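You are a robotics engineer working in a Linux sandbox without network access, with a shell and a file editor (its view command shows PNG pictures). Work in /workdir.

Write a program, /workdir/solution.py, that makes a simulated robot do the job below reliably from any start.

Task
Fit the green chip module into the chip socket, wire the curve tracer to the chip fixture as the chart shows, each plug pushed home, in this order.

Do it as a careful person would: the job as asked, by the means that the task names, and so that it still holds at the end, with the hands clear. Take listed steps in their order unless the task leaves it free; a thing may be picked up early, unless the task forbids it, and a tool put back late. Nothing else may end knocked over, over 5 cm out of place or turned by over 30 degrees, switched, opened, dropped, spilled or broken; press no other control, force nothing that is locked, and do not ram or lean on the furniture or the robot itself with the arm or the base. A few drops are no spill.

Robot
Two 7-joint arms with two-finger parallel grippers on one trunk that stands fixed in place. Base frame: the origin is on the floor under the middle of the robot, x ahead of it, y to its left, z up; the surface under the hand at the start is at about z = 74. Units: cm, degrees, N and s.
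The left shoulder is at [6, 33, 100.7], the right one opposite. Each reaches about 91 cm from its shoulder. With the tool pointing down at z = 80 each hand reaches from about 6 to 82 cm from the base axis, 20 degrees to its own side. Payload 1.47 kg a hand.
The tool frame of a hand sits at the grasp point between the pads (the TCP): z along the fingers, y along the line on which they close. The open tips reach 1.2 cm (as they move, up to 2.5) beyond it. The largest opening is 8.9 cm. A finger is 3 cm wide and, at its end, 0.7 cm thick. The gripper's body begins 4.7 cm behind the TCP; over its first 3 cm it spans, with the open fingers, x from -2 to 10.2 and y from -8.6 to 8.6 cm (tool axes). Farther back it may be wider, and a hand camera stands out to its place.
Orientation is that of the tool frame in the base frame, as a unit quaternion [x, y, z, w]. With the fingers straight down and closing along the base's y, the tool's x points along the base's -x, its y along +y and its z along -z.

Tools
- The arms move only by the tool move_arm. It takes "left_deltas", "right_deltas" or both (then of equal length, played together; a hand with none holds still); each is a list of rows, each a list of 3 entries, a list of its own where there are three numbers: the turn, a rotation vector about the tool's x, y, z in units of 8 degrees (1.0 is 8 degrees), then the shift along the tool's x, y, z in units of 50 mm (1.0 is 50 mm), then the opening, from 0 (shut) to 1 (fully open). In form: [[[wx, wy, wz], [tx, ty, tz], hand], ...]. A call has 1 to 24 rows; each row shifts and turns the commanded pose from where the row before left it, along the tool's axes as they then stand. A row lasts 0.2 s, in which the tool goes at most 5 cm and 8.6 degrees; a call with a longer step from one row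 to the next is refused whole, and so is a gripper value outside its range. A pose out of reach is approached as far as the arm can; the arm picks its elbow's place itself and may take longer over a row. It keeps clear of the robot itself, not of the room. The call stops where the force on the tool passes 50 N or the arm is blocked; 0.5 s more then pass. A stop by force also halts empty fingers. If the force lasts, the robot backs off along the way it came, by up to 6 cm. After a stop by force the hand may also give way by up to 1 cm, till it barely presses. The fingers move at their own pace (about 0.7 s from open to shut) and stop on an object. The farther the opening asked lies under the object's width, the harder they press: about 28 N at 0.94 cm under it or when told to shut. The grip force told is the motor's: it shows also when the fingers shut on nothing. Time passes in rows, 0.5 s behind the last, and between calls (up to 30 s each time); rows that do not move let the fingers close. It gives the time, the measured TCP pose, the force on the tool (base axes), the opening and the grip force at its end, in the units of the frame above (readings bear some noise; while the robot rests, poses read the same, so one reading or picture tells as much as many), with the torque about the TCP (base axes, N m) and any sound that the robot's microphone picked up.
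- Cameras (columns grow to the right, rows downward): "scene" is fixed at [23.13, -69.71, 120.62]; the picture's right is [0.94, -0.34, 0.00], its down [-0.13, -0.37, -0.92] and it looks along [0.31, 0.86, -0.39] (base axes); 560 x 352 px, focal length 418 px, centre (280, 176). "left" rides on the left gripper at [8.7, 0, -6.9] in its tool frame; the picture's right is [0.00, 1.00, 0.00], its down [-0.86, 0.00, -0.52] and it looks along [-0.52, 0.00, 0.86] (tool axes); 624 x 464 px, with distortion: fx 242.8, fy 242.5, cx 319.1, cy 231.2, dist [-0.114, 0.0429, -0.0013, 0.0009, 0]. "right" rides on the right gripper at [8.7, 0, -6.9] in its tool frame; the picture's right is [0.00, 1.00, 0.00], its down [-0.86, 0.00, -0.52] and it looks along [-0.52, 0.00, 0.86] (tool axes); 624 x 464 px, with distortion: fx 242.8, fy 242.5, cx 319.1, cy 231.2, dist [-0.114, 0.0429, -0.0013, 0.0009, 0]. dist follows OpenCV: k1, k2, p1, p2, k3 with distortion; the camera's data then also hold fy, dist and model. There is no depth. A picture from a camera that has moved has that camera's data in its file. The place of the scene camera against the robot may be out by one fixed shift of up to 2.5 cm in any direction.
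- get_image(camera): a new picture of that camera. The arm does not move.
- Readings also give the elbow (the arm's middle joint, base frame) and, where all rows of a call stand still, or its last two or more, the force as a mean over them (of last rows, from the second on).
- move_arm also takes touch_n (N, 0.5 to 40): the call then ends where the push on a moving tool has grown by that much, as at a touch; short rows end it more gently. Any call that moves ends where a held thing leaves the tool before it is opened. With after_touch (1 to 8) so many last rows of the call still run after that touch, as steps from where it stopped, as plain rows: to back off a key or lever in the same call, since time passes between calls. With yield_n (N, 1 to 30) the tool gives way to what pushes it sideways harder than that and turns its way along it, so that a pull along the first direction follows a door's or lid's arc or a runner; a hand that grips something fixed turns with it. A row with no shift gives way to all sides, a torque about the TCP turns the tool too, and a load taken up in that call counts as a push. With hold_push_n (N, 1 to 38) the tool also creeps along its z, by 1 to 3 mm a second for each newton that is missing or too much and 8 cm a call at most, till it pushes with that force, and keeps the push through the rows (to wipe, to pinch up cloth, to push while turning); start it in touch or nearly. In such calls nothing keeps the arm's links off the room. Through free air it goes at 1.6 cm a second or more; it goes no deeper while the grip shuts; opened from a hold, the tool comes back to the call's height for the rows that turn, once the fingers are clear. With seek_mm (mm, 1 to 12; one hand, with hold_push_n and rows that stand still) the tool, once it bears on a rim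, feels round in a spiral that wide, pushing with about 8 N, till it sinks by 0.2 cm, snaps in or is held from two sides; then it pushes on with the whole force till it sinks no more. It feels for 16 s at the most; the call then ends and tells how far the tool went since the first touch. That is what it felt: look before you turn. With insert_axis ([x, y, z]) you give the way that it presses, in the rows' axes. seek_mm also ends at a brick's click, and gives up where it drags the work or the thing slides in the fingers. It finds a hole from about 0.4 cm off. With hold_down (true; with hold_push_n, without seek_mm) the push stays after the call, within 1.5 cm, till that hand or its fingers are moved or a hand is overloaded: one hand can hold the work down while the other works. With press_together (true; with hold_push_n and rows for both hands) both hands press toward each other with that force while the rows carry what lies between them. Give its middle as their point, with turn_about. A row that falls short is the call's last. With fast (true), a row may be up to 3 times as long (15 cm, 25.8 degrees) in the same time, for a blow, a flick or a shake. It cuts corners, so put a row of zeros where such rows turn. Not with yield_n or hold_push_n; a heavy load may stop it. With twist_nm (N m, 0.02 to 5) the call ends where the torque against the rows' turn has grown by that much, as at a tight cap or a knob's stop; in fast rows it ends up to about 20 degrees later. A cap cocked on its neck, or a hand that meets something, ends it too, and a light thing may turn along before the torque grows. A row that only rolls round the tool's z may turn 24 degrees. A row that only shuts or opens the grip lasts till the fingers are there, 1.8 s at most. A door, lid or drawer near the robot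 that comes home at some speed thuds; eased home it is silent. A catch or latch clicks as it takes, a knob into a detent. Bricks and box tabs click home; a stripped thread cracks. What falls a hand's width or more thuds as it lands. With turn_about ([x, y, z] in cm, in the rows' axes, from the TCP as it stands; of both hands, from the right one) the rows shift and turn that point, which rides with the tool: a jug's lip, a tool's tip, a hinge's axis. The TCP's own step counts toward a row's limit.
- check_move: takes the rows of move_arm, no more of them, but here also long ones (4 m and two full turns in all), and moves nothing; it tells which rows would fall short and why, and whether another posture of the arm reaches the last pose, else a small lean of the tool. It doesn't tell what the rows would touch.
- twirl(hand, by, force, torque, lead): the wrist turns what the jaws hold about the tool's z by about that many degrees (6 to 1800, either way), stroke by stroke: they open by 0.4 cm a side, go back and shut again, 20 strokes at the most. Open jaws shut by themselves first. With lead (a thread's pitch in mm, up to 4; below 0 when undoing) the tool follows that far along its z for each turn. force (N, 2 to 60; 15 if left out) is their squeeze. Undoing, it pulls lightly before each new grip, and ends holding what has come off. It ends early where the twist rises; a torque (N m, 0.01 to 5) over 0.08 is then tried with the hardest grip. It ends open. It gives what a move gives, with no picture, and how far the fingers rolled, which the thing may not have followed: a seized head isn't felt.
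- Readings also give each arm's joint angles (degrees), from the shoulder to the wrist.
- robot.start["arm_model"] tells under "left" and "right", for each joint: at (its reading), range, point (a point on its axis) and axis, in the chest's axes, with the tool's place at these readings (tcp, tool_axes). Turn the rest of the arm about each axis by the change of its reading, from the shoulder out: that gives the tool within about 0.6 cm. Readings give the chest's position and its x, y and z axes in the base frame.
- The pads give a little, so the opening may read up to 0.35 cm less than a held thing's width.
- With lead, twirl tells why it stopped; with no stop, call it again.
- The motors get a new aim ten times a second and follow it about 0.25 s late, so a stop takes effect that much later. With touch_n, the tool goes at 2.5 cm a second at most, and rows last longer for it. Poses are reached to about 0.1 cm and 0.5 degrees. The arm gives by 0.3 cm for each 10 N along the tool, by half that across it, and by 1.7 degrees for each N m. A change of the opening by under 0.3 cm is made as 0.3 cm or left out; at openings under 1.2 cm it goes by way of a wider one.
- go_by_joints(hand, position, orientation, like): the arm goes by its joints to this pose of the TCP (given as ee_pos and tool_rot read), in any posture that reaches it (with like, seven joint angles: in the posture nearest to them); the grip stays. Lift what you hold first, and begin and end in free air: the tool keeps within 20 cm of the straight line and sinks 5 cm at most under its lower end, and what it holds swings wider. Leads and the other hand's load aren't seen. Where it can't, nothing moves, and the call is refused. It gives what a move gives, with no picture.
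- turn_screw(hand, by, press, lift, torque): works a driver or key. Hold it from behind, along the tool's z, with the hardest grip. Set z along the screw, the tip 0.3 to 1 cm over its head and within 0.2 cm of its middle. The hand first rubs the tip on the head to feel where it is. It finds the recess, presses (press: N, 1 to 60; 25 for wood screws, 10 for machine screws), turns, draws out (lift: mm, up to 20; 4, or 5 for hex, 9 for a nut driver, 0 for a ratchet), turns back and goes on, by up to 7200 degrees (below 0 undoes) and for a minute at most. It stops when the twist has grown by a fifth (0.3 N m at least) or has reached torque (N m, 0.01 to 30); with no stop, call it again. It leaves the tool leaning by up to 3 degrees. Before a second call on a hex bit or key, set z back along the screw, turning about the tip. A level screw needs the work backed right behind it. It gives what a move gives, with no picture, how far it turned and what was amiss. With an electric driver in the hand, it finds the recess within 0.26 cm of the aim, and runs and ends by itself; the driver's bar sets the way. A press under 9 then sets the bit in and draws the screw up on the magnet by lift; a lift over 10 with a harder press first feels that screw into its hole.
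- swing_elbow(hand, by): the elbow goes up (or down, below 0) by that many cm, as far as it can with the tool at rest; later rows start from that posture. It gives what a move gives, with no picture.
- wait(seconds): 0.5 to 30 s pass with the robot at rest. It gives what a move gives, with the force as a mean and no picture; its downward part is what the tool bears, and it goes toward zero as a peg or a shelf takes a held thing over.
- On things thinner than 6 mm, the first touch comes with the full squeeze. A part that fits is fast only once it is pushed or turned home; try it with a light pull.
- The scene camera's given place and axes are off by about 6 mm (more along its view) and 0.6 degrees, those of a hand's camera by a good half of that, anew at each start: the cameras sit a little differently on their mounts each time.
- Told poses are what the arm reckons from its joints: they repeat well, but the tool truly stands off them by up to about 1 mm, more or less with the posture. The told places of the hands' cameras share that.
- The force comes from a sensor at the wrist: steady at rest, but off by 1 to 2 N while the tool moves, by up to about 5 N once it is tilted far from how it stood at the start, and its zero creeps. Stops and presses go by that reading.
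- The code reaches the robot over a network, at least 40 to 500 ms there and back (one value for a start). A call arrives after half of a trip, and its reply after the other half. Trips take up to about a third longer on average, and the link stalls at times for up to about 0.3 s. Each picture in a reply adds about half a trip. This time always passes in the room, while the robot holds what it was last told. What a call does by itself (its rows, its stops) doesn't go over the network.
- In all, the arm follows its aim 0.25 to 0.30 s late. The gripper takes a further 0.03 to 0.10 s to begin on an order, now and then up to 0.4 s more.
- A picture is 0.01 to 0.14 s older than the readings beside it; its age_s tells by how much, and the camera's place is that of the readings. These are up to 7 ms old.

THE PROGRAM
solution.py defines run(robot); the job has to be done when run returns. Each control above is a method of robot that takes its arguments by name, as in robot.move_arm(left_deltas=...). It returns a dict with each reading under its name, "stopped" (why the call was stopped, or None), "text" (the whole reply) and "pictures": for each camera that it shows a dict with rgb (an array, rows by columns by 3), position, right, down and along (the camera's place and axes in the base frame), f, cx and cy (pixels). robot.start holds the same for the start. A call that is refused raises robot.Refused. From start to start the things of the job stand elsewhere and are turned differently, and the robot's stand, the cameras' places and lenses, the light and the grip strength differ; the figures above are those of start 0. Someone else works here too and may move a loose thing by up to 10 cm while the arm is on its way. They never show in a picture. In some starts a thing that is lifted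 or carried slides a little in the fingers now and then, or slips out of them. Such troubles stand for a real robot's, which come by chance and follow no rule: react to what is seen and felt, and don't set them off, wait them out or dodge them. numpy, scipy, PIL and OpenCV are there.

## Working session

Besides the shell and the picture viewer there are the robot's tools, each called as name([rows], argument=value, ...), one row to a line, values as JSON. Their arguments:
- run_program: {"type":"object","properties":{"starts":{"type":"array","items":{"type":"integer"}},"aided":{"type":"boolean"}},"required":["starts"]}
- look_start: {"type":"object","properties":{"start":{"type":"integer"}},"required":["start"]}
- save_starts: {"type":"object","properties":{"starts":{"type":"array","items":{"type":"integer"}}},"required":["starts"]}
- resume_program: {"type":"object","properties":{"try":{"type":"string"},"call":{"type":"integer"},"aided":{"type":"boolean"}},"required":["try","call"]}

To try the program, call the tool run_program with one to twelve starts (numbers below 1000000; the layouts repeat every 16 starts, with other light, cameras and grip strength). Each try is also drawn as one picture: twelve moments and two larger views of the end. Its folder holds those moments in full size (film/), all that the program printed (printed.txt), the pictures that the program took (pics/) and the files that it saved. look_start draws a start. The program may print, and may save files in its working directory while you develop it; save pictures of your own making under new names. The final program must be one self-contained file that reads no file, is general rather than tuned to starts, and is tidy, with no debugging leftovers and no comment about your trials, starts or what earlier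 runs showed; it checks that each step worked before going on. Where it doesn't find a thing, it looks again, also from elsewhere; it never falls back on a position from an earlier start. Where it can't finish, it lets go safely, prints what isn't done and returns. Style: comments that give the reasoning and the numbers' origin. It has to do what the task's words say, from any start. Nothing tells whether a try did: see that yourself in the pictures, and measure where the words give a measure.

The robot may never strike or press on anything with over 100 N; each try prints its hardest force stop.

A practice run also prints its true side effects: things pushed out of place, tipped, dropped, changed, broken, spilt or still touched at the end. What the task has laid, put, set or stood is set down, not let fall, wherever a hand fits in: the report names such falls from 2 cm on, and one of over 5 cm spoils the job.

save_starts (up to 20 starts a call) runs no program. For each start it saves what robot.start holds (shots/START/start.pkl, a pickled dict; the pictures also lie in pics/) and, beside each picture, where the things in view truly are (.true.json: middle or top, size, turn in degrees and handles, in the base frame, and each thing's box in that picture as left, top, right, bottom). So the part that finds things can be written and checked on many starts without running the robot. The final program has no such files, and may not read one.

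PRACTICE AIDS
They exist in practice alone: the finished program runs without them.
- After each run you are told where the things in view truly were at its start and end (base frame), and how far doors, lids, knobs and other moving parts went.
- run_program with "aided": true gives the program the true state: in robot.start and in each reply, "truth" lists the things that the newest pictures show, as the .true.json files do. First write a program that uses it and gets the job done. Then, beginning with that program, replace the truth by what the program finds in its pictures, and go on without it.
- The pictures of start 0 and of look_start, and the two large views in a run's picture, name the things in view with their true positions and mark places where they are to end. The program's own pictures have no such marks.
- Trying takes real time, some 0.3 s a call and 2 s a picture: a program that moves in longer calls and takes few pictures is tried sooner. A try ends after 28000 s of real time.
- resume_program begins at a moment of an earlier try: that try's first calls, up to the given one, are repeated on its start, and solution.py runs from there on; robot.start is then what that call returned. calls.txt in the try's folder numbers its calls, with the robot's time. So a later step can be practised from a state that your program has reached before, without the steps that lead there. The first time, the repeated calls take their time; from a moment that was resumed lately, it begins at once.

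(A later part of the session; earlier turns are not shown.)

run_program(starts=[112,113,114,115,116,117,120,121,122,123,126,127])

```text
start 112: the program ran to its end; ended at 846 s after 535 calls; force stops 0; side effects: none; picture: runs/033_start112/film.png
truly, at the start (base frame, cm): green chip module middle [64.9, -23.2, 74.9], turned -63.0 degrees; chip socket top [62.2, -0.3, 82.2], turned -86.0 degrees; blue test lead middle [36.0, 7.6, 74.2]; blue test plug middle [36.1, 34.6, 74.6], turned 0.0 degrees; blue test plug middle [35.8, -19.5, 74.6], turned 179.0 degrees; red test lead middle [41.4, 22.1, 74.2]; red test plug middle [39.4, 49.1, 74.6], turned -176.0 degrees; red test plug middle [43.6, -4.8, 74.6], turned 5.0 degrees; green test lead middle [56.0, 22.0, 74.2]; green test plug middle [57.9, 48.5, 74.6], turned 178.0 degrees; green test plug middle [53.4, -4.0, 74.6], turned 14.0 degrees; black test lead middle [51.6, 10.0, 74.2]; black test plug middle [51.8, 37.0, 74.6], turned 168.0 degrees; black test plug middle [51.7, -17.0, 74.6], turned 19.0 degrees; yellow test lead middle [55.4, 15.0, 74.3]; yellow test plug middle [55.2, 42.1, 74.6], turned 177.0 degrees
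truly, at the end (base frame, cm): green chip module middle [62.2, -0.3, 83.1], turned 94.0 degrees; chip socket top [62.2, -0.3, 82.2], turned -86.0 degrees; blue test lead middle [46.0, 9.8, 76.0]; blue test plug middle [58.9, 24.3, 78.2], turned 62.0 degrees; blue test plug middle [57.5, -5.6, 78.2], turned -91.0 degrees; red test lead middle [45.5, 23.7, 75.5]; red test plug middle [58.9, 36.9, 78.2], turned 89.0 degrees; red test plug middle [56.7, 7.6, 78.2], turned -88.0 degrees; green test lead middle [50.0, 8.8, 75.6]; green test plug middle [58.9, 28.5, 78.2], turned 86.0 degrees; green test plug middle [58.0, -12.2, 78.2], turned -87.0 degrees; black test lead middle [48.9, 7.1, 76.0]; black test plug middle [58.9, 20.1, 78.2], turned -88.0 degrees; black test plug middle [57.4, -2.3, 78.2], turned -86.0 degrees; yellow test lead middle [47.0, 15.5, 75.8]; yellow test plug middle [59.0, 32.7, 78.2], turned -89.0 degrees
Chart: red to jack 2, yellow to jack 3, green to jack 8, blue to jack 6, black to jack 5
Done.

start 113: the program ran to its end; ended at 681 s after 474 calls; force stops 0; side effects: none; picture: runs/033_start113/film.png
truly, at the start (base frame, cm): green chip module middle [45.3, -36.5, 74.9], turned 54.0 degrees; chip socket top [57.3, -10.0, 82.2], turned -92.0 degrees; blue test lead middle [37.7, 13.0, 74.3]; blue test plug middle [35.1, 39.8, 74.6], turned 11.0 degrees; blue test plug middle [39.9, -14.0, 74.6], turned -165.0 degrees; red test lead middle [33.0, 4.5, 74.2]; red test plug middle [34.8, 31.5, 74.6], turned 179.0 degrees; red test plug middle [30.7, -22.4, 74.6], turned -4.0 degrees; green test lead middle [40.0, -2.7, 74.2]; green test plug middle [41.8, 24.3, 74.6], turned 175.0 degrees; green test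 plug middle [38.3, -29.7, 74.6], turned -2.0 degrees; black test lead middle [48.9, -8.1, 74.2]; black test plug middle [45.7, 18.8, 74.6], turned 165.0 degrees; black test plug middle [52.4, -34.9, 74.6], turned 147.0 degrees; yellow test lead middle [49.1, 12.9, 74.2]; yellow test plug middle [47.7, 39.9, 74.6], turned 5.0 degrees
truly, at the end (base frame, cm): green chip module middle [59.3, -10.1, 83.1], turned 89.0 degrees; chip socket top [59.4, -10.1, 82.2], turned -91.0 degrees; blue test lead middle [43.7, 3.4, 76.4]; blue test plug middle [53.9, 14.3, 78.2], turned 89.0 degrees; blue test plug middle [54.3, -14.9, 78.2], turned -92.0 degrees; red test lead middle [41.6, 12.7, 75.9]; red test plug middle [54.0, 26.9, 78.2], turned -88.0 degrees; red test plug middle [54.5, -1.7, 78.2], turned -92.0 degrees; green test lead middle [46.4, -2.7, 76.5]; green test plug middle [53.9, 18.5, 78.2], turned -87.0 degrees; green test plug middle [54.1, -21.5, 78.2], turned 92.0 degrees; black test lead middle [40.7, -1.9, 75.7]; black test plug middle [53.9, 10.1, 78.2], turned 88.0 degrees; black test plug middle [54.3, -11.6, 78.2], turned 77.0 degrees; yellow test lead middle [41.9, 7.9, 75.6]; yellow test plug middle [54.0, 22.7, 78.2], turned 88.0 degrees
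Chart: red to jack 2, yellow to jack 3, green to jack 8, blue to jack 6, black to jack 5
Done.

start 114: the program ran to its end; ended at 954 s after 585 calls; force stops 0; side effects: none; picture: runs/033_start114/film.png
truly, at the start (base frame, cm): green chip module middle [44.0, -26.9, 74.9], turned 145.0 degrees; chip socket top [63.9, -2.2, 82.2], turned -90.0 degrees; blue test lead middle [46.3, 24.0, 74.2]; blue test plug middle [47.1, 51.0, 74.6], turned -5.0 degrees; blue test plug middle [43.8, -2.9, 74.6], turned 175.0 degrees; red test lead middle [39.1, 14.1, 74.2]; red test plug middle [36.0, 41.0, 74.6], turned -174.0 degrees; red test plug middle [42.4, -12.8, 74.6], turned 7.0 degrees; green test lead middle [45.1, 11.6, 74.3]; green test plug middle [45.3, 37.9, 74.6], turned -17.0 degrees; green test plug middle [45.7, -15.3, 74.6], turned 179.0 degrees; black test lead middle [51.3, 10.5, 74.2]; black test plug middle [51.8, 37.5, 74.6], turned 172.0 degrees; black test plug middle [50.7, -16.5, 74.6], turned 39.0 degrees; yellow test lead middle [58.8, 3.1, 74.2]; yellow test plug middle [56.9, 30.1, 74.6], turned 47.0 degrees
truly, at the end (base frame, cm): green chip module middle [64.1, -2.3, 83.1], turned -89.0 degrees; chip socket top [64.1, -2.2, 82.2], turned -89.0 degrees; blue test lead middle [47.5, 10.0, 76.1]; blue test plug middle [59.0, 24.3, 78.2], turned -87.0 degrees; blue test plug middle [59.2, -7.3, 78.2], turned -89.0 degrees; red test lead middle [46.9, 20.4, 75.7]; red test plug middle [59.0, 36.9, 78.2], turned -56.0 degrees; red test plug middle [58.9, 5.9, 78.2], turned -129.0 degrees; green test lead middle [50.7, 7.5, 76.7]; green test plug middle [58.9, 28.5, 78.2], turned -88.0 degrees; green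 test plug middle [59.3, -13.9, 78.2], turned -90.0 degrees; black test lead middle [47.6, 6.4, 75.6]; black test plug middle [58.9, 20.1, 78.2], turned 88.0 degrees; black test plug middle [59.1, -4.0, 78.2], turned -89.0 degrees; yellow test lead middle [48.2, 15.3, 75.5]; yellow test plug middle [58.9, 32.7, 78.2], turned 88.0 degrees
Chart: red to jack 2, yellow to jack 3, green to jack 8, blue to jack 6, black to jack 5
Done.

start 115: the program ran to its end; ended at 992 s after 605 calls; force stops 0; side effects: none; picture: runs/033_start115/film.png
truly, at the start (base frame, cm): green chip module middle [60.3, -32.2, 74.9], turned 6.0 degrees; chip socket top [62.0, -14.6, 82.3], turned -92.0 degrees; blue test lead middle [38.1, 6.7, 74.2]; blue test plug middle [37.0, 33.7, 74.6], turned 3.0 degrees; blue test plug middle [39.0, -20.3, 74.6], turned -178.0 degrees; red test lead middle [50.9, 7.2, 74.3]; red test plug middle [47.9, 33.5, 74.6], turned -5.0 degrees; red test plug middle [53.0, -19.2, 74.6], turned 179.0 degrees; green test lead middle [49.8, -10.1, 74.3]; green test plug middle [45.5, 15.8, 74.6], turned -7.0 degrees; green test plug middle [54.3, -36.5, 74.6], turned -170.0 degrees; black test lead middle [50.3, -1.9, 74.2]; black test plug middle [51.7, 25.1, 74.6], turned -174.0 degrees; black test plug middle [48.5, -28.8, 74.6], turned 4.0 degrees; yellow test lead middle [60.0, -14.0, 74.2]; yellow test plug middle [56.5, 12.9, 74.6], turned 52.0 degrees
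truly, at the end (base frame, cm): green chip module middle [62.0, -14.7, 83.1], turned 88.0 degrees; chip socket top [61.9, -14.6, 82.2], turned -92.0 degrees; blue test lead middle [45.3, -4.2, 75.9]; blue test plug middle [59.0, 9.3, 78.2], turned -89.0 degrees; blue test plug middle [56.7, -19.4, 78.2], turned -92.0 degrees; red test lead middle [45.9, 8.6, 75.5]; red test plug middle [59.0, 21.9, 78.2], turned 89.0 degrees; red test plug middle [57.1, -6.2, 78.2], turned -93.0 degrees; green test lead middle [48.1, -5.8, 76.1]; green test plug middle [59.0, 13.5, 78.2], turned -77.0 degrees; green test plug middle [56.6, -26.0, 78.2], turned 98.0 degrees; black test lead middle [46.6, -3.5, 75.8]; black test plug middle [59.0, 5.1, 78.2], turned -90.0 degrees; black test plug middle [56.8, -16.2, 78.2], turned -92.0 degrees; yellow test lead middle [45.3, 4.5, 76.0]; yellow test plug middle [58.9, 17.7, 78.2], turned 91.0 degrees
Chart: red to jack 2, yellow to jack 3, green to jack 8, blue to jack 6, black to jack 5
Done.

start 116: the program ran to its end; ended at 770 s after 507 calls; force stops 0; side effects: none; picture: runs/033_start116/film.png
truly, at the start (base frame, cm): green chip module middle [72.5, -33.8, 74.9], turned 0.0 degrees; chip socket top [68.9, -11.5, 82.2], turned -90.0 degrees; blue test lead middle [42.8, 10.6, 74.2]; blue test plug middle [42.9, 37.7, 74.6], turned 0.0 degrees; blue test plug middle [42.5, -16.4, 74.6], turned 179.0 degrees; red test lead middle [49.3, -9.1, 74.3]; red test plug middle [49.1, 17.8, 74.6], turned 178.0 degrees; red test plug middle [49.0, -36.0, 74.6], turned 1.0 degrees; green test lead middle [51.2, 3.2, 74.3]; green test plug middle [50.8, 30.0, 74.6], turned 179.0 degrees; green test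 plug middle [49.8, -23.6, 74.6], turned -4.0 degrees; black test lead middle [55.3, -2.1, 74.2]; black test plug middle [57.2, 24.9, 74.6], turned 169.0 degrees; black test plug middle [53.4, -29.1, 74.6], turned 38.0 degrees; yellow test lead middle [59.8, 5.9, 74.2]; yellow test plug middle [58.8, 33.0, 74.6], turned 6.0 degrees
truly, at the end (base frame, cm): green chip module middle [68.9, -11.5, 83.1], turned 90.0 degrees; chip socket top [69.0, -11.5, 82.2], turned -90.0 degrees; blue test lead middle [51.7, -0.9, 76.0]; blue test plug middle [63.9, 14.3, 78.2], turned 87.0 degrees; blue test plug middle [64.1, -16.4, 78.2], turned -91.0 degrees; red test lead middle [51.8, 11.1, 75.6]; red test plug middle [63.9, 26.9, 78.2], turned 89.0 degrees; red test plug middle [63.9, -3.3, 78.2], turned -102.0 degrees; green test lead middle [55.1, -2.2, 76.7]; green test plug middle [63.9, 18.5, 78.2], turned 89.0 degrees; green test plug middle [63.9, -23.0, 78.2], turned 124.0 degrees; black test lead middle [51.4, -2.9, 75.7]; black test plug middle [63.9, 10.1, 78.2], turned 89.0 degrees; black test plug middle [63.9, -13.2, 78.2], turned -90.0 degrees; yellow test lead middle [52.2, 6.8, 75.5]; yellow test plug middle [63.9, 22.7, 78.2], turned 89.0 degrees
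Chart: red to jack 2, yellow to jack 3, green to jack 8, blue to jack 6, black to jack 5
Done.

start 117: the program ran to its end; ended at 688 s after 469 calls; force stops 0; side effects: none; picture: runs/033_start117/film.png
truly, at the start (base frame, cm): green chip module middle [43.6, -23.3, 74.9], turned 41.0 degrees; chip socket top [56.5, 2.8, 82.2], turned -92.0 degrees; blue test lead middle [38.0, 28.1, 74.2]; blue test plug middle [43.2, 54.7, 74.6], turned -11.0 degrees; blue test plug middle [32.7, 1.6, 74.6], turned 168.0 degrees; red test lead middle [33.7, 15.1, 74.2]; red test plug middle [36.5, 42.0, 74.6], turned 174.0 degrees; red test plug middle [31.1, -11.8, 74.6], turned -5.0 degrees; green test lead middle [45.3, 8.5, 74.3]; green test plug middle [41.8, 34.9, 74.6], turned 176.0 degrees; green test plug middle [49.3, -18.1, 74.6], turned 8.0 degrees; black test lead middle [43.4, 17.3, 74.2]; black test plug middle [46.0, 44.1, 74.6], turned 170.0 degrees; black test plug middle [41.0, -9.5, 74.6], turned 31.0 degrees; yellow test lead middle [51.8, 26.1, 74.2]; yellow test plug middle [54.6, 53.0, 74.6], turned 2.0 degrees
truly, at the end (base frame, cm): green chip module middle [56.4, 2.8, 83.1], turned 88.0 degrees; chip socket top [56.5, 2.8, 82.2], turned -92.0 degrees; blue test lead middle [41.0, 15.2, 75.8]; blue test plug middle [53.9, 29.3, 78.2], turned 79.0 degrees; blue test plug middle [51.3, -2.0, 78.2], turned -93.0 degrees; red test lead middle [40.7, 26.7, 75.7]; red test plug middle [53.9, 41.9, 78.2], turned 88.0 degrees; red test plug middle [51.7, 11.2, 78.2], turned -93.0 degrees; green test lead middle [44.5, 13.3, 75.6]; green test plug middle [53.9, 33.5, 78.2], turned 89.0 degrees; green test plug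 middle [51.2, -8.6, 78.2], turned -111.0 degrees; black test lead middle [40.6, 12.5, 75.8]; black test plug middle [53.9, 25.1, 78.2], turned 18.0 degrees; black test plug middle [51.5, 1.2, 78.2], turned -92.0 degrees; yellow test lead middle [42.5, 21.1, 76.0]; yellow test plug middle [53.9, 37.7, 78.2], turned -89.0 degrees
Chart: red to jack 2, yellow to jack 3, green to jack 8, blue to jack 6, black to jack 5
Done.

start 120: the program ran to its end; ended at 888 s after 499 calls; force stops 0; side effects: none; picture: runs/033_start120/film.png
truly, at the start (base frame, cm): green chip module middle [46.5, -37.1, 74.9], turned -67.0 degrees; chip socket top [67.0, -11.2, 82.2], turned -93.0 degrees; blue test lead middle [51.9, 13.2, 74.3]; blue test plug middle [55.2, 40.0, 74.6], turned -5.0 degrees; blue test plug middle [47.1, -13.4, 74.6], turned 171.0 degrees; red test lead middle [45.1, 14.1, 74.2]; red test plug middle [44.5, 41.1, 74.6], turned -179.0 degrees; red test plug middle [45.8, -12.9, 74.6], turned 0.0 degrees; green test lead middle [48.7, 3.6, 74.2]; green test plug middle [46.4, 30.6, 74.6], turned -177.0 degrees; green test plug middle [50.9, -23.3, 74.6], turned 8.0 degrees; black test lead middle [54.0, -5.4, 74.2]; black test plug middle [53.9, 21.6, 74.6], turned 170.0 degrees; black test plug middle [54.2, -32.5, 74.6], turned 53.0 degrees; yellow test lead middle [59.2, -0.5, 74.2]; yellow test plug middle [58.8, 26.5, 74.6], turned 5.0 degrees
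truly, at the end (base frame, cm): green chip module middle [66.9, -11.2, 83.1], turned 87.0 degrees; blue test lead middle [52.1, 2.6, 75.9]; blue test plug middle [64.0, 14.2, 78.2], turned 89.0 degrees; blue test plug middle [61.8, -15.9, 78.2], turned -93.0 degrees; red test lead middle [50.9, 13.8, 75.8]; red test plug middle [63.9, 26.8, 78.2], turned 90.0 degrees; red test plug middle [62.4, -2.7, 78.2], turned 88.0 degrees; green test lead middle [53.3, -1.6, 76.1]; green test plug middle [64.0, 18.4, 78.2], turned -67.0 degrees; green test plug middle [61.5, -22.5, 78.2], turned -95.0 degrees; black test lead middle [51.4, -4.1, 75.8]; black test plug middle [64.1, 10.0, 78.2], turned 85.0 degrees; black test plug middle [61.9, -12.6, 78.2], turned -93.0 degrees; yellow test lead middle [53.1, 5.1, 75.5]; yellow test plug middle [64.0, 22.6, 78.2], turned 90.0 degrees; yellow test plug middle [62.2, -6.0, 78.2], turned 89.0 degrees
Chart: red to jack 2, yellow to jack 3, green to jack 8, blue to jack 6, black to jack 5
Done.

start 121: the program ran to its end; ended at 727 s after 484 calls; force stops 0; side effects: none; picture: runs/033_start121/film.png
truly, at the start (base frame, cm): green chip module middle [47.4, -39.4, 74.9], turned 44.0 degrees; chip socket top [56.9, -12.3, 82.2], turned -88.0 degrees; blue test lead middle [34.1, 3.1, 74.2]; blue test plug middle [33.7, 30.2, 74.6], turned 1.0 degrees; blue test plug middle [34.4, -23.9, 74.6], turned -179.0 degrees; red test lead middle [40.0, 10.6, 74.2]; red test plug middle [45.1, 37.1, 74.6], turned 169.0 degrees; red test plug middle [35.1, -15.6, 74.6], turned -2.0 degrees; green test lead middle [39.6, 4.5, 74.3]; green test plug middle [38.4, 31.4, 74.6], turned -178.0 degrees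; green test plug middle [40.3, -22.5, 74.6], turned 2.0 degrees; black test lead middle [45.1, -1.6, 74.2]; black test plug middle [44.3, 25.4, 74.6], turned 172.0 degrees; black test plug middle [45.9, -28.6, 74.6], turned 54.0 degrees; yellow test lead middle [50.8, 3.1, 74.2]; yellow test plug middle [51.3, 30.1, 74.6], turned 3.0 degrees
truly, at the end (base frame, cm): green chip module middle [56.9, -12.3, 83.1], turned 92.0 degrees; chip socket top [56.9, -12.3, 82.2], turned -88.0 degrees; blue test lead middle [41.0, -1.2, 76.1]; blue test plug middle [53.9, 14.3, 78.2], turned 87.0 degrees; blue test plug middle [52.2, -17.4, 78.2], turned -89.0 degrees; red test lead middle [40.8, 11.7, 75.7]; red test plug middle [53.9, 26.9, 78.2], turned -87.0 degrees; red test plug middle [51.6, -4.2, 78.2], turned -89.0 degrees; green test lead middle [44.6, -2.4, 76.6]; green test plug middle [53.9, 18.5, 78.2], turned 90.0 degrees; green test plug middle [52.3, -24.0, 78.2], turned -90.0 degrees; black test lead middle [41.6, -5.1, 76.0]; black test plug middle [53.9, 10.1, 78.2], turned 89.0 degrees; black test plug middle [52.0, -14.1, 78.2], turned 93.0 degrees; yellow test lead middle [41.3, 7.0, 75.3]; yellow test plug middle [54.0, 22.7, 78.2], turned 90.0 degrees
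Chart: red to jack 2, yellow to jack 3, green to jack 8, blue to jack 6, black to jack 5
Done.

start 122: the program ran to its end; ended at 853 s after 548 calls; force stops 0; side effects: none; picture: runs/033_start122/film.png
truly, at the start (base frame, cm): green chip module middle [58.7, -25.3, 74.9], turned -64.0 degrees; chip socket top [68.0, -2.0, 82.2], turned -87.0 degrees; blue test lead middle [43.0, 11.8, 74.2]; blue test plug middle [43.7, 38.8, 74.6], turned -1.0 degrees; blue test plug middle [42.1, -15.3, 74.6], turned 178.0 degrees; red test lead middle [46.5, 22.5, 74.2]; red test plug middle [47.4, 49.6, 74.6], turned 178.0 degrees; red test plug middle [45.9, -4.5, 74.6], turned -1.0 degrees; green test lead middle [48.4, 10.2, 74.2]; green test plug middle [50.6, 37.1, 74.6], turned 175.0 degrees; green test plug middle [46.4, -16.8, 74.6], turned -2.0 degrees; black test lead middle [61.1, 2.2, 74.2]; black test plug middle [55.2, 27.8, 74.6], turned 2.0 degrees; black test plug middle [65.9, -24.1, 74.6], turned -169.0 degrees; yellow test lead middle [57.3, 18.9, 74.3]; yellow test plug middle [56.9, 45.7, 74.6], turned -178.0 degrees
truly, at the end (base frame, cm): green chip module middle [67.9, -2.1, 83.1], turned 93.0 degrees; chip socket top [68.0, -2.0, 82.2], turned -87.0 degrees; blue test lead middle [51.5, 8.6, 75.8]; blue test plug middle [63.9, 24.3, 78.2], turned -89.0 degrees; blue test plug middle [63.2, -7.2, 78.2], turned -87.0 degrees; red test lead middle [53.6, 18.5, 76.1]; red test plug middle [64.0, 36.9, 78.2], turned 88.0 degrees; red test plug middle [62.7, 6.0, 78.2], turned -89.0 degrees; green test lead middle [55.3, 7.9, 76.6]; green test plug middle [63.9, 28.5, 78.2], turned -86.0 degrees; green test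 plug middle [63.5, -13.8, 78.2], turned -89.0 degrees; black test lead middle [52.0, 5.1, 75.6]; black test plug middle [63.9, 20.1, 78.2], turned -87.0 degrees; black test plug middle [63.0, -3.9, 78.2], turned -87.0 degrees; yellow test lead middle [57.2, 17.0, 75.6]; yellow test plug middle [63.9, 32.7, 78.2], turned -90.0 degrees
Chart: red to jack 2, yellow to jack 3, green to jack 8, blue to jack 6, black to jack 5
Done.

start 123: the program ran to its end; ended at 796 s after 488 calls; force stops 0; side effects: none; picture: runs/033_start123/film.png
truly, at the start (base frame, cm): green chip module middle [55.9, -37.5, 74.9], turned -163.0 degrees; chip socket top [67.7, -11.0, 82.2], turned -87.0 degrees; blue test lead middle [43.5, -1.1, 74.2]; blue test plug middle [43.8, 25.9, 74.6], turned 0.0 degrees; blue test plug middle [43.1, -28.2, 74.6], turned 179.0 degrees; red test lead middle [48.0, 7.7, 74.2]; red test plug middle [47.6, 34.7, 74.6], turned -180.0 degrees; red test plug middle [48.5, -19.4, 74.6], turned 2.0 degrees; green test lead middle [51.3, 14.4, 74.2]; green test plug middle [50.6, 41.4, 74.6], turned -180.0 degrees; green test plug middle [52.1, -12.7, 74.6], turned 4.0 degrees; black test lead middle [55.1, -1.7, 74.2]; black test plug middle [54.6, 25.3, 74.6], turned 175.0 degrees; black test plug middle [55.6, -28.8, 74.6], turned 41.0 degrees; yellow test lead middle [62.6, 14.8, 74.2]; yellow test plug middle [65.2, 41.7, 74.6], turned -1.0 degrees
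truly, at the end (base frame, cm): green chip module middle [67.7, -11.0, 83.1], turned -87.0 degrees; chip socket top [67.7, -11.0, 82.2], turned -87.0 degrees; blue test lead middle [51.2, -0.9, 76.0]; blue test plug middle [63.9, 14.3, 78.2], turned -89.0 degrees; blue test plug middle [63.0, -16.3, 78.2], turned -87.0 degrees; red test lead middle [51.0, 11.7, 75.5]; red test plug middle [64.0, 26.9, 78.2], turned -88.0 degrees; red test plug middle [62.3, -3.0, 78.2], turned -87.0 degrees; green test lead middle [54.7, -1.9, 76.8]; green test plug middle [64.0, 18.5, 78.2], turned -66.0 degrees; green test plug middle [63.3, -22.8, 78.2], turned -88.0 degrees; black test lead middle [51.0, -3.8, 75.7]; black test plug middle [63.9, 10.1, 78.2], turned -89.0 degrees; black test plug middle [62.8, -12.9, 78.2], turned -87.0 degrees; yellow test lead middle [53.0, 9.9, 75.5]; yellow test plug middle [63.9, 22.7, 78.2], turned -91.0 degrees
Chart: red to jack 2, yellow to jack 3, green to jack 8, blue to jack 6, black to jack 5
Done.

start 126: the program ran to its end; ended at 1714 s after 1054 calls; force stops 0; side effects: none; picture: runs/033_start126/film.png
truly, at the start (base frame, cm): green chip module middle [36.3, -11.9, 74.9], turned -76.0 degrees; chip socket top [61.9, 4.3, 82.3], turned -89.0 degrees; blue test lead middle [42.0, 31.1, 74.3]; blue test plug middle [46.8, 57.6, 74.6], turned -9.0 degrees; blue test plug middle [37.4, 4.5, 74.6], turned 169.0 degrees; red test lead middle [42.0, 11.1, 74.2]; red test plug middle [40.6, 38.0, 74.6], turned 12.0 degrees; red test plug middle [41.1, -15.9, 74.6], turned 178.0 degrees; green test lead middle [51.5, 8.1, 74.2]; green test plug middle [47.9, 34.9, 74.6], turned -174.0 degrees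; green test plug middle [55.1, -18.7, 74.6], turned 10.0 degrees; black test lead middle [47.4, 21.3, 74.2]; black test plug middle [46.8, 48.4, 74.6], turned 171.0 degrees; black test plug middle [47.9, -5.7, 74.6], turned 55.0 degrees; yellow test lead middle [61.6, 11.2, 74.2]; yellow test plug middle [57.1, 37.9, 74.6], turned 10.0 degrees
truly, at the end (base frame, cm): green chip module middle [61.4, 3.2, 83.2], turned 81.0 degrees; chip socket top [61.5, 3.2, 82.3], turned -99.0 degrees; blue test lead middle [43.7, 28.7, 75.3]; blue test plug middle [59.0, 29.3, 78.2], turned -87.0 degrees; blue test plug middle [38.7, 7.8, 74.6], turned 175.0 degrees; red test lead middle [45.9, 27.7, 75.8]; red test plug middle [58.9, 41.9, 78.2], turned -89.0 degrees; red test plug middle [57.9, 12.1, 78.3], turned -98.0 degrees; green test lead middle [47.0, 15.3, 75.1]; green test plug middle [59.0, 33.5, 78.2], turned 89.0 degrees; green test plug middle [49.5, -10.5, 74.6], turned -168.0 degrees; black test lead middle [44.9, 15.8, 75.4]; black test plug middle [59.0, 25.1, 78.2], turned -90.0 degrees; black test plug middle [39.0, -8.2, 74.6], turned 169.0 degrees; yellow test lead middle [60.2, 9.6, 74.3]; yellow test plug middle [52.8, 34.7, 74.6], turned 23.0 degrees
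Chart: red to jack 2, yellow to jack 3, green to jack 8, blue to jack 6, black to jack 5
Trouble: the yellow plug would not go into the curve tracer
Trouble: the yellow plug would not go into the chip fixture
Trouble: the green plug would not go into the chip fixture
Trouble: the blue plug would not go into the chip fixture
Trouble: the black plug would not go into the chip fixture
Not done: the chip module into its socket; the yellow plug home into the curve tracer; the red plug home into the chip fixture; the yellow plug home into the chip fixture; the green plug home into the chip fixture; the blue plug home into the chip fixture; the black plug home into the chip fixture

start 127: the program ran to its end; ended at 892 s after 525 calls; force stops 0; side effects: none; picture: runs/033_start127/film.png
truly, at the start (base frame, cm): green chip module middle [71.0, -16.1, 74.9], turned -44.0 degrees; chip socket top [67.8, 4.1, 82.2], turned -94.0 degrees; blue test lead middle [43.1, 14.8, 74.2]; blue test plug middle [44.3, 41.8, 74.6], turned -2.0 degrees; blue test plug middle [41.7, -12.2, 74.6], turned 177.0 degrees; red test lead middle [54.9, 8.0, 74.2]; red test plug middle [53.3, 35.0, 74.6], turned -177.0 degrees; red test plug middle [56.8, -19.0, 74.6], turned 4.0 degrees; green test lead middle [48.7, 15.3, 74.2]; green test plug middle [50.2, 42.3, 74.6], turned 176.0 degrees; green test plug middle [47.3, -11.8, 74.6], turned -1.0 degrees; black test lead middle [59.7, 8.9, 74.2]; black test plug middle [57.4, 35.8, 74.6], turned 177.0 degrees; black test plug middle [62.1, -18.1, 74.6], turned 53.0 degrees; yellow test lead middle [56.6, 20.2, 74.2]; yellow test plug middle [53.7, 47.1, 74.6], turned 11.0 degrees
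truly, at the end (base frame, cm): green chip module middle [67.8, 4.1, 83.1], turned 85.0 degrees; chip socket top [67.8, 4.1, 82.2], turned -94.0 degrees; blue test lead middle [50.9, 15.6, 75.9]; blue test plug middle [63.9, 29.3, 78.2], turned -89.0 degrees; blue test plug middle [62.4, -0.5, 78.2], turned -95.0 degrees; red test lead middle [51.2, 27.3, 75.8]; red test plug middle [63.9, 41.9, 78.2], turned 90.0 degrees; red test plug middle [63.4, 12.7, 78.2], turned 87.0 degrees; green test lead middle [53.5, 13.9, 76.4]; green test plug middle [63.9, 33.5, 78.2], turned -58.0 degrees; green test plug middle [61.9, -7.0, 78.2], turned 98.0 degrees; black test lead middle [50.0, 12.8, 75.7]; black test plug middle [64.0, 25.1, 78.2], turned 89.0 degrees; black test plug middle [62.7, 2.8, 78.2], turned -97.0 degrees; yellow test lead middle [52.1, 22.2, 75.5]; yellow test plug middle [64.0, 37.7, 78.2], turned 89.0 degrees
Chart: red to jack 2, yellow to jack 3, green to jack 8, blue to jack 6, black to jack 5
Done.
```

```bash
cd /workdir; n=$(grep -n "free_leads" runs/033_start126/log.txt | head -1 | cut -d: -f1); W=215 ./lg 033 126 $n $((n+135))
```

```text
52 [78/198] R travel/lookout/free_leads 7  [50.69, -21.01, 99.41] F [0.3, -0.6, -0.5] w 0.0 j [6, -2, 9, -166]  
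53 PIC 14 right lookout/free_leads
54 [80/204] R travel/lookout/search 4  [47.5, -4.21, 99.55] F [0.2, -0.3, 0.0] w 0.0 j [16, 6, 19, -144]  
55 PIC 15 right lookout/search/seek_plug/free_lead/free_leads
56 check every row is in reach
57 [85/210] R travel/hover/pick_plug 12  [65.63, -15.22, 87.0] F [-0.1, 0.0, -0.3] w 2.2 j [16, 35, 1, -86]  
58 PIC 16 right hover/pick_plug/free_lead/free_leads
  # yellow wide [ 65.76 -15.24 283.  ] near [([ 65.88, -15.32, 279.  ])]
  # grasp {'cost': (1.800000047683716), 'position': ([ 65.79, -14.73,  76.58]), 'angles': ((459.0), 0, 0), 'opening': 2.2, 'widths': (1.0, 1.35), 'square': False, 'along': 0.6, 'twist': 0.0}
59 [91/224] R travel/take/pick_plug 24  [65.74, -14.69, 86.88] F [0.1, -0.3, 0.0] w 2.2 j [37, 38, -27, 67]  
60 [93/227] R travel/take/pick_plug 3  [65.76, -14.67, 86.95] F [0.3, -0.4, 0.0] w 2.2 j [40, 39, -30, 86]  
61 [97/234] R take/pick_plug 2 {'touch_n': 6.0} [65.85, -14.73, 78.94] F [0.1, -0.3, -0.1] w 2.2 j [38, 45, -27, 84]  
62 [98/235] R take/pick_plug 1  [65.72, -14.73, 78.22] F [0.2, -0.3, -0.1] w 2.2 j [38, 46, -27, 84]  
63 [99/238] R take/pick_plug 5 {'touch_n': 4} [65.74, -14.78, 76.56] F [0.1, -0.3, 0.0] w 2.2 j [37, 47, -26, 83]  
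  # take [ 65.79 -14.73  76.58] ((459.0), 0, 0) short 0.07
64 [100/241] R grip/take/pick_plug 1  [65.74, -14.78, 76.58] F [0.1, -0.4, 0.2] w 1.25 j [37, 47, -26, 83]  
65 [101/246] R free_lead/free_leads 1  [65.78, -14.74, 76.81] F [0.5, -0.4, -0.8] w 1.25 j [39, 48, -28, 83]  
66 [102/250] L travel/helping 1  [49.14, 41.41, 99.52] F [0.1, 0.1, 0.5] w 0.0 j [82, -44, -72, -157]  
67 [103/253] L unwind/helping/front_lifted 0  [49.12, 41.46, 99.51] F [0.1, 0.2, 0.3] w 0.0 j [81, -43, -72, -158]  
68 check every row is in reach
69 [107/272] L helping/front_lifted 16  [60.52, 4.04, 86.49] F [0.1, 0.4, -0.4] w 5.0 j [161, -37, -122, -96]  
70 [110/281] L helping 7 {'touch_n': 4} [60.73, 4.19, 84.8] F [0.2, 0.0, 0.5] w 5.0 j [162, -39, -124, -95] STOP 
71 [111/284] L front_lifted 1  [60.73, 4.19, 84.81] F [0.0, 0.1, -0.1] w 5.0 j [162, -39, -124, -95]  
72 [112/288] L grip/front_lifted 1  [60.74, 4.24, 84.95] F [-0.9, 1.7, 3.1] w 3.44 j [162, -39, -123, -95]  
73 [113/291] L front_lifted 1  [60.79, 4.24, 84.97] F [-7.3, 2.9, 2.1] w 3.44 j [162, -40, -123, -95]  
  # lifting [0.05 0.   0.02] [-7.4  2.5  2.5] [ 0.94 29.66 -0.01] 3.44 
74 [114/293] L front_lifted 1  [60.8, 4.25, 85.01] F [-7.1, -0.1, -3.4] w 3.44 j [161, -40, -123, -96]  
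  # lifting [0.06 0.01 0.06] [-7.2 -0.5 -3. ] [ 0.95 29.43 -0.01] 3.44 
75 [115/298] L front_lifted 1  [60.85, 4.25, 85.01] F [-9.7, 1.0, -4.7] w 3.44 j [161, -40, -123, -96]  
  # lifting [0.11 0.01 0.06] [-9.8  0.6 -4.3] [ 0.94 29.07 -0.01] 3.44 
76 [116/302] L front_lifted 1  [60.93, 4.23, 85.07] F [-8.1, -0.2, -8.3] w 3.44 j [161, -40, -123, -97]  
  # lifting [ 0.19 -0.01  0.12] [-8.2 -0.6 -7.9] [ 0.92 28.96 -0.12] 3.44 
77 [117/307] L front_lifted 1  [61.05, 4.24, 85.17] F [-6.9, -1.2, -10.9] w 3.44 j [161, -40, -123, -97]  
  # lifting [0.31 0.   0.22] [ -7.   -1.6 -10.5] [ 0.78 28.96 -0.2 ] 3.44 
78 [118/310] L front_lifted 1  [61.3, 4.23, 85.49] F [-6.9, 0.2, -10.5] w 3.44 j [161, -40, -122, -98]  
  # lifting [ 0.56 -0.01  0.54] [ -7.   -0.2 -10.1] [ 0.81 29.07 -0.09] 3.44 
79 [119/316] L front_lifted 1  [62.06, 4.32, 86.53] F [0.3, 0.0, -0.4] w 2.84 j [161, -40, -122, -98] STOP stopped in row 1 (left hand): the held thing left the tool; the commanded pose is now the measured one
  # lifting [1.32 0.08 1.58] [ 0.2 -0.4  0. ] [ 0.92 30.27 -0.13] 2.84 
80 [121/327] R free_lead/free_leads 8 {'touch_n': 15.0} [64.99, -15.1, 76.88] F [0.4, 2.4, -1.2] w 1.25 j [38, 46, -27, 80] STOP 
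  # drawn False [ 0.2  2.7 -1.1] [  6.39 -19.4    2.88] 
81 [124/347] L front_lifted 12  [60.92, 4.29, 85.73] F [5.1, 0.2, 9.9] w 2.84 j [161, -39, -122, -94]  
82 [125/353] L press/front_lifted 2  [60.88, 4.28, 85.74] F [3.2, 0.3, 6.5] w 2.84 j [161, -39, -122, -95]  
83 [126/358] L press/front_lifted 1  [60.9, 4.29, 85.74] F [1.3, 0.1, 4.2] w 2.84 j [160, -39, -122, -95]  
84 [127/363] L press/front_lifted 1  [60.9, 4.3, 85.74] F [1.7, 0.8, 3.2] w 2.84 j [160, -39, -122, -95]  
  # lowered [0.16 0.06 0.79] [1.6 0.4 3.6] 2.84
85 [128/368] L grip/front_lifted 1  [60.79, 4.25, 85.54] F [0.4, 0.2, -0.5] w 5.04 j [161, -39, -122, -95]  
86 [132/384] L helping/front_lifted 16  [49.25, 41.49, 99.57] F [0.4, 0.3, 0.4] w 5.04 j [80, -41, -73, -160]  
87 [133/388] L unwind/helping/front_lifted 0  [49.12, 41.4, 99.54] F [0.3, -0.1, 0.3] w 5.04 j [85, -51, -71, -154]  
  # lay yellow [-14. -22.   0.] beyond -inf
88 [135/397] R set_down/lay_plug/free_lead 6 {'touch_n': 6.0} [64.82, -14.68, 77.94] F [0.5, 1.7, -2.5] w 1.2 j [39, 44, -27, 81] STOP 
89 [136/403] R set_down/lay_plug 1  [64.79, -14.77, 77.85] F [0.5, 2.3, -2.5] w 1.2 j [39, 44, -28, 81]  
90 [138/418] R set_down/lay_plug 4 {'touch_n': 3} [64.86, -15.03, 76.57] F [0.0, -2.8, 0.3] w 1.2 j [38, 46, -27, 81] STOP 
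91 [139/422] R grip/set_down/lay_plug 1  [64.83, -14.87, 76.57] F [0.3, -0.3, 0.0] w 2.2 j [38, 46, -27, 81]  
92 [144/430] R travel/find_again/free_lead 24  [50.13, -4.56, 92.05] F [-0.1, -0.5, -0.2] w 2.2 j [41, 27, -5, -26]  
93 [148/436] R travel/find_again/free_lead 17  [38.17, 3.69, 96.02] F [0.1, -0.1, 0.2] w 2.2 j [49, -6, 9, -91]  
94 PIC 17 right find_again/free_lead/free_leads
  # find again chip fixture [-0.13 -0.06 -0.65]
95 [151/440] R travel/lookout/search 6  [47.17, -4.01, 99.46] F [0.1, -0.2, 0.0] w 2.2 j [41, 5, -6, -145]  
96 PIC 18 right lookout/search/seek_plug/free_lead/free_leads
97 check every row is in reach
98 [154/447] R travel/hover/pick_plug 12  [64.91, -15.51, 87.01] F [0.1, 0.0, -0.2] w 2.2 j [33, 35, -21, -90]  
99 PIC 19 right hover/pick_plug/free_lead/free_leads
  # yellow wide [ 64.9  -15.52 278.5 ] near [([ 65.04, -15.64, 278.5 ])]
  # grasp {'cost': (1.800000047683716), 'position': ([ 64.95, -15.05,  76.58]), 'angles': ((458.5), 0, 0), 'opening': 2.2, 'widths': (1.0, 1.35), 'square': False, 'along': 0.6, 'twist': 0.0}
100 [160/456] R travel/take/pick_plug 24  [64.87, -15.11, 86.87] F [0.2, -0.1, -0.2] w 2.2 j [53, 45, -50, 64]  
101 [161/458] R travel/take/pick_plug 2  [64.87, -15.08, 86.89] F [-0.1, -0.2, -0.2] w 2.2 j [55, 46, -54, 76]  
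102 [165/463] R take/pick_plug 2 {'touch_n': 6.0} [64.92, -15.1, 78.97] F [0.1, -0.2, 0.0] w 2.2 j [52, 52, -48, 74]  
103 [166/465] R take/pick_plug 1  [64.97, -15.03, 78.23] F [0.1, -0.4, -0.3] w 2.2 j [52, 53, -48, 74]  
104 [168/467] R take/pick_plug 5 {'touch_n': 4} [65.01, -15.04, 76.56] F [0.2, -0.2, -0.2] w 2.2 j [51, 54, -46, 74]  
  # take [ 64.95 -15.05  76.58] ((458.5), 0, 0) short 0.06
105 [169/470] R grip/take/pick_plug 1  [65.0, -15.03, 76.55] F [0.0, -0.3, -0.1] w 1.2 j [51, 54, -46, 74]  
106 [170/473] R free_lead/free_leads 1  [64.99, -14.97, 76.82] F [0.1, 0.4, -0.8] w 1.2 j [52, 54, -46, 74]  
107 [171/478] L travel/helping 1  [49.11, 41.43, 99.52] F [0.1, 0.2, 0.4] w 2.16 j [85, -51, -71, -154]  
108 [172/480] L unwind/helping/front_lifted 0  [49.09, 41.44, 99.49] F [0.1, 0.1, 0.2] w 2.16 j [84, -50, -71, -154]  
109 check every row is in reach
110 [176/502] L helping/front_lifted 16  [60.8, 4.08, 86.31] F [0.3, 0.1, -0.6] w 5.04 j [156, -45, -113, -95]  
111 [178/511] L helping 6 {'touch_n': 4} [60.76, 4.16, 84.81] F [-0.1, 0.7, 0.8] w 5.04 j [156, -47, -114, -94] STOP 
112 [179/513] L front_lifted 1  [60.76, 4.15, 84.81] F [-0.1, 0.3, 0.3] w 5.04 j [156, -47, -114, -94]  
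113 [180/518] L grip/front_lifted 1  [60.72, 4.17, 84.97] F [-0.8, 0.8, 2.8] w 3.44 j [156, -46, -114, -94]  
114 [181/523] L front_lifted 1  [60.77, 4.16, 84.99] F [-6.4, 1.1, 0.7] w 3.44 j [156, -47, -114, -95]  
  # lifting [ 0.05 -0.01  0.02] [-6.7  1.   1.3] [ 0.86 29.55  0.13] 3.44 
115 [182/525] L front_lifted 1  [60.8, 4.15, 85.0] F [-7.8, 0.4, -2.0] w 3.44 j [156, -47, -114, -95]  
  # lifting [ 0.08 -0.02  0.03] [-8.1  0.3 -1.4] [ 0.75 29.44  0.16] 3.44 
116 [183/529] L front_lifted 1  [60.84, 4.15, 85.03] F [-8.5, -0.2, -6.5] w 3.44 j [156, -47, -114, -96]  
  # lifting [ 0.12 -0.02  0.06] [-8.8 -0.3 -5.9] [ 0.75 29.07  0.16] 3.44 
117 [184/531] L front_lifted 1  [60.85, 4.16, 85.04] F [-9.9, 0.1, -8.7] w 3.44 j [156, -47, -114, -96]  
  # lifting [ 0.13 -0.01  0.07] [-10.2   0.   -8.1] [ 0.67 28.85  0.3 ] 3.44 
118 [186/538] L front_lifted 1  [61.09, 4.2, 85.36] F [-6.1, -1.2, -9.3] w 3.44 j [156, -47, -114, -96]  
  # lifting [0.37 0.03 0.39] [-6.4 -1.3 -8.7] [ 0.47 28.96 -0.  ] 3.44 
119 [187/542] L front_lifted 1  [61.29, 4.19, 85.59] F [-5.6, -1.0, -9.1] w 3.44 j [156, -47, -113, -97]  
  # lifting [0.57 0.02 0.62] [-5.9 -1.1 -8.5] [ 0.5  28.85  0.11] 3.44 
120 [188/547] L front_lifted 1  [62.16, 4.2, 86.63] F [0.7, 0.4, 0.3] w 2.67 j [156, -47, -113, -97] STOP stopped in row 1 (left hand): the held thing left the tool; the commanded pose is now the measured one
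  # lifting [1.44 0.03 1.66] [0.4 0.3 0.9] [ 0.92 29.91 -0.13] 2.67 
121 [189/557] R free_lead/free_leads 8 {'touch_n': 15.0} [64.27, -15.23, 76.72] F [0.3, 2.8, -1.1] w 1.2 j [51, 52, -46, 72] STOP 
  # drawn False [ 0.1  3.1 -1. ] [  6.02 -19.39   2.72] 
122 [192/569] L front_lifted 12  [60.77, 4.08, 85.74] F [5.0, 0.6, 10.7] w 2.67 j [156, -46, -113, -94]  
123 [194/573] L press/front_lifted 2  [60.79, 4.07, 85.75] F [3.5, 0.6, 6.9] w 2.67 j [156, -46, -113, -94]  
124 [194/577] L press/front_lifted 1  [60.77, 4.11, 85.75] F [1.5, 0.1, 4.6] w 2.67 j [155, -46, -113, -94]  
125 [195/580] L press/front_lifted 1  [60.78, 4.17, 85.77] F [1.8, -0.5, 2.7] w 2.65 j [155, -46, -113, -95]  
  # lowered [0.06 0.   0.8 ] [ 1.5 -0.6  3.3] 2.65
126 [197/586] L grip/front_lifted 1  [60.73, 4.22, 85.67] F [0.2, 0.4, 0.1] w 5.04 j [155, -46, -113, -94]  
127 [201/602] L helping/front_lifted 16  [49.16, 41.34, 99.51] F [0.6, 0.0, 0.1] w 5.04 j [84, -48, -72, -155]  
128 [202/603] L unwind/helping/front_lifted 0  [49.15, 41.44, 99.5] F [0.2, 0.5, 0.3] w 5.04 j [85, -51, -71, -154]  
  # lay yellow [-14. -22.   0.] beyond -inf
129 [203/614] R set_down/lay_plug/free_lead 6 {'touch_n': 6.0} [64.16, -14.83, 77.69] F [0.3, 2.3, -2.4] w 1.2 j [52, 51, -46, 72] STOP 
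130 [204/617] R set_down/lay_plug 1  [64.15, -14.85, 77.67] F [0.5, 2.5, -2.6] w 1.2 j [52, 51, -46, 72]  
131 [206/627] R set_down/lay_plug 4 {'touch_n': 3} [64.2, -15.11, 76.64] F [0.2, -1.2, 0.0] w 1.2 j [51, 52, -45, 72]  
132 [207/629] R grip/set_down/lay_plug 1  [64.22, -15.03, 76.67] F [0.1, -0.3, -0.1] w 2.2 j [51, 52, -45, 72]  
133 [212/640] R travel/find_again/free_lead 24  [49.72, -4.59, 91.94] F [0.0, -0.9, -0.1] w 2.2 j [59, 29, -28, -32]  
134 [217/647] R travel/find_again/free_lead 17  [37.9, 3.87, 96.0] F [0.2, 0.2, -0.1] w 2.2 j [71, -6, -12, -89]  
135 PIC 20 right find_again/free_lead/free_leads
  # find again chip fixture [-0.06 -0.   -0.64]
136 [219/650] R travel/lookout/search 6  [47.09, -3.9, 99.52] F [0.2, -0.2, -0.1] w 2.2 j [61, 6, -28, -147]  
137 PIC 21 right lookout/search/seek_plug/free_lead/free_leads
138 check every row is in reach
139 [223/656] R travel/hover/pick_plug 12  [64.38, -15.69, 87.04] F [-0.1, -0.4, 0.0] w 2.2 j [48, 39, -42, -97]  
140 PIC 22 right hover/pick_plug/free_lead/free_leads
  # yellow wide [ 64.3  -15.67 277.  ] near [([ 64.37, -15.73, 279.  ])]
  # grasp {'cost': (1.800000047683716), 'position': ([ 64.28, -15.14,  76.58]), 'angles': ((459.0), 0, 0), 'opening': 2.2, 'widths': (1.0, 1.35), 'square': False, 'along': 0.6, 'twist': 0.0}
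141 [229/666] R travel/take/pick_plug 24  [64.3, -15.17, 87.03] F [0.2, -0.5, 0.1] w 2.2 j [62, 55, -68, 56]  
142 [230/669] R travel/take/pick_plug 2  [64.27, -15.13, 87.05] F [-0.2, -0.2, -0.2] w 2.2 j [63, 56, -69, 70]  
143 [234/675] R take/pick_plug 2 {'touch_n': 6.0} [64.27, -15.2, 78.97] F [0.2, -0.2, 0.0] w 2.2 j [62, 62, -64, 67]  
144 [234/676] R take/pick_plug 1  [64.3, -15.06, 78.25] F [0.1, -0.4, -0.1] w 2.2 j [61, 62, -63, 67]  
145 [236/679] R take/pick_plug 5 {'touch_n': 4} [64.19, -15.17, 76.53] F [0.0, -0.3, -0.1] w 2.2 j [61, 63, -62, 66]  
  # take [ 64.28 -15.14  76.58] ((459.0), 0, 0) short 0.11
146 [237/681] R grip/take/pick_plug 1  [64.19, -15.17, 76.55] F [0.0, -0.4, 0.1] w 1.2 j [61, 63, -62, 66]  
147 [238/685] R free_lead/free_leads 1  [64.17, -15.12, 76.85] F [0.1, 0.6, -0.6] w 1.2 j [61, 63, -62, 66]  
148 [239/688] L travel/helping 1  [49.15, 41.46, 99.5] F [0.2, 0.2, 0.2] w 2.16 j [85, -50, -71, -154]  
149 [240/690] L unwind/helping/front_lifted 0  [49.14, 41.47, 99.49] F [-0.2, 0.3, -0.1] w 2.16 j [84, -49, -71, -154]  
150 check every row is in reach
151 [244/704] L helping/front_lifted 16  [60.44, 3.92, 86.28] F [0.0, 0.1, -0.2] w 5.04 j [156, -44, -114, -96]  
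152 [246/711] L helping 6 {'touch_n': 4} [60.54, 4.11, 84.8] F [0.1, 0.8, 0.1] w 5.04 j [156, -46, -115, -94] STOP 
153 [247/713] L front_lifted 1  [60.55, 4.1, 84.81] F [0.1, 0.7, 0.1] w 5.04 j [156, -46, -115, -94]  
154 [249/719] L grip/front_lifted 1  [60.55, 4.16, 84.98] F [-0.9, 0.9, 2.4] w 3.44 j [156, -46, -115, -94]  
155 [250/721] L front_lifted 1  [60.58, 4.14, 85.0] F [-6.6, 3.1, 1.6] w 3.44 j [156, -46, -115, -95]  
  # lifting [ 0.03 -0.02  0.02] [-6.6  3.   1.8] [-0.08 29.91  0.14] 3.44 
```

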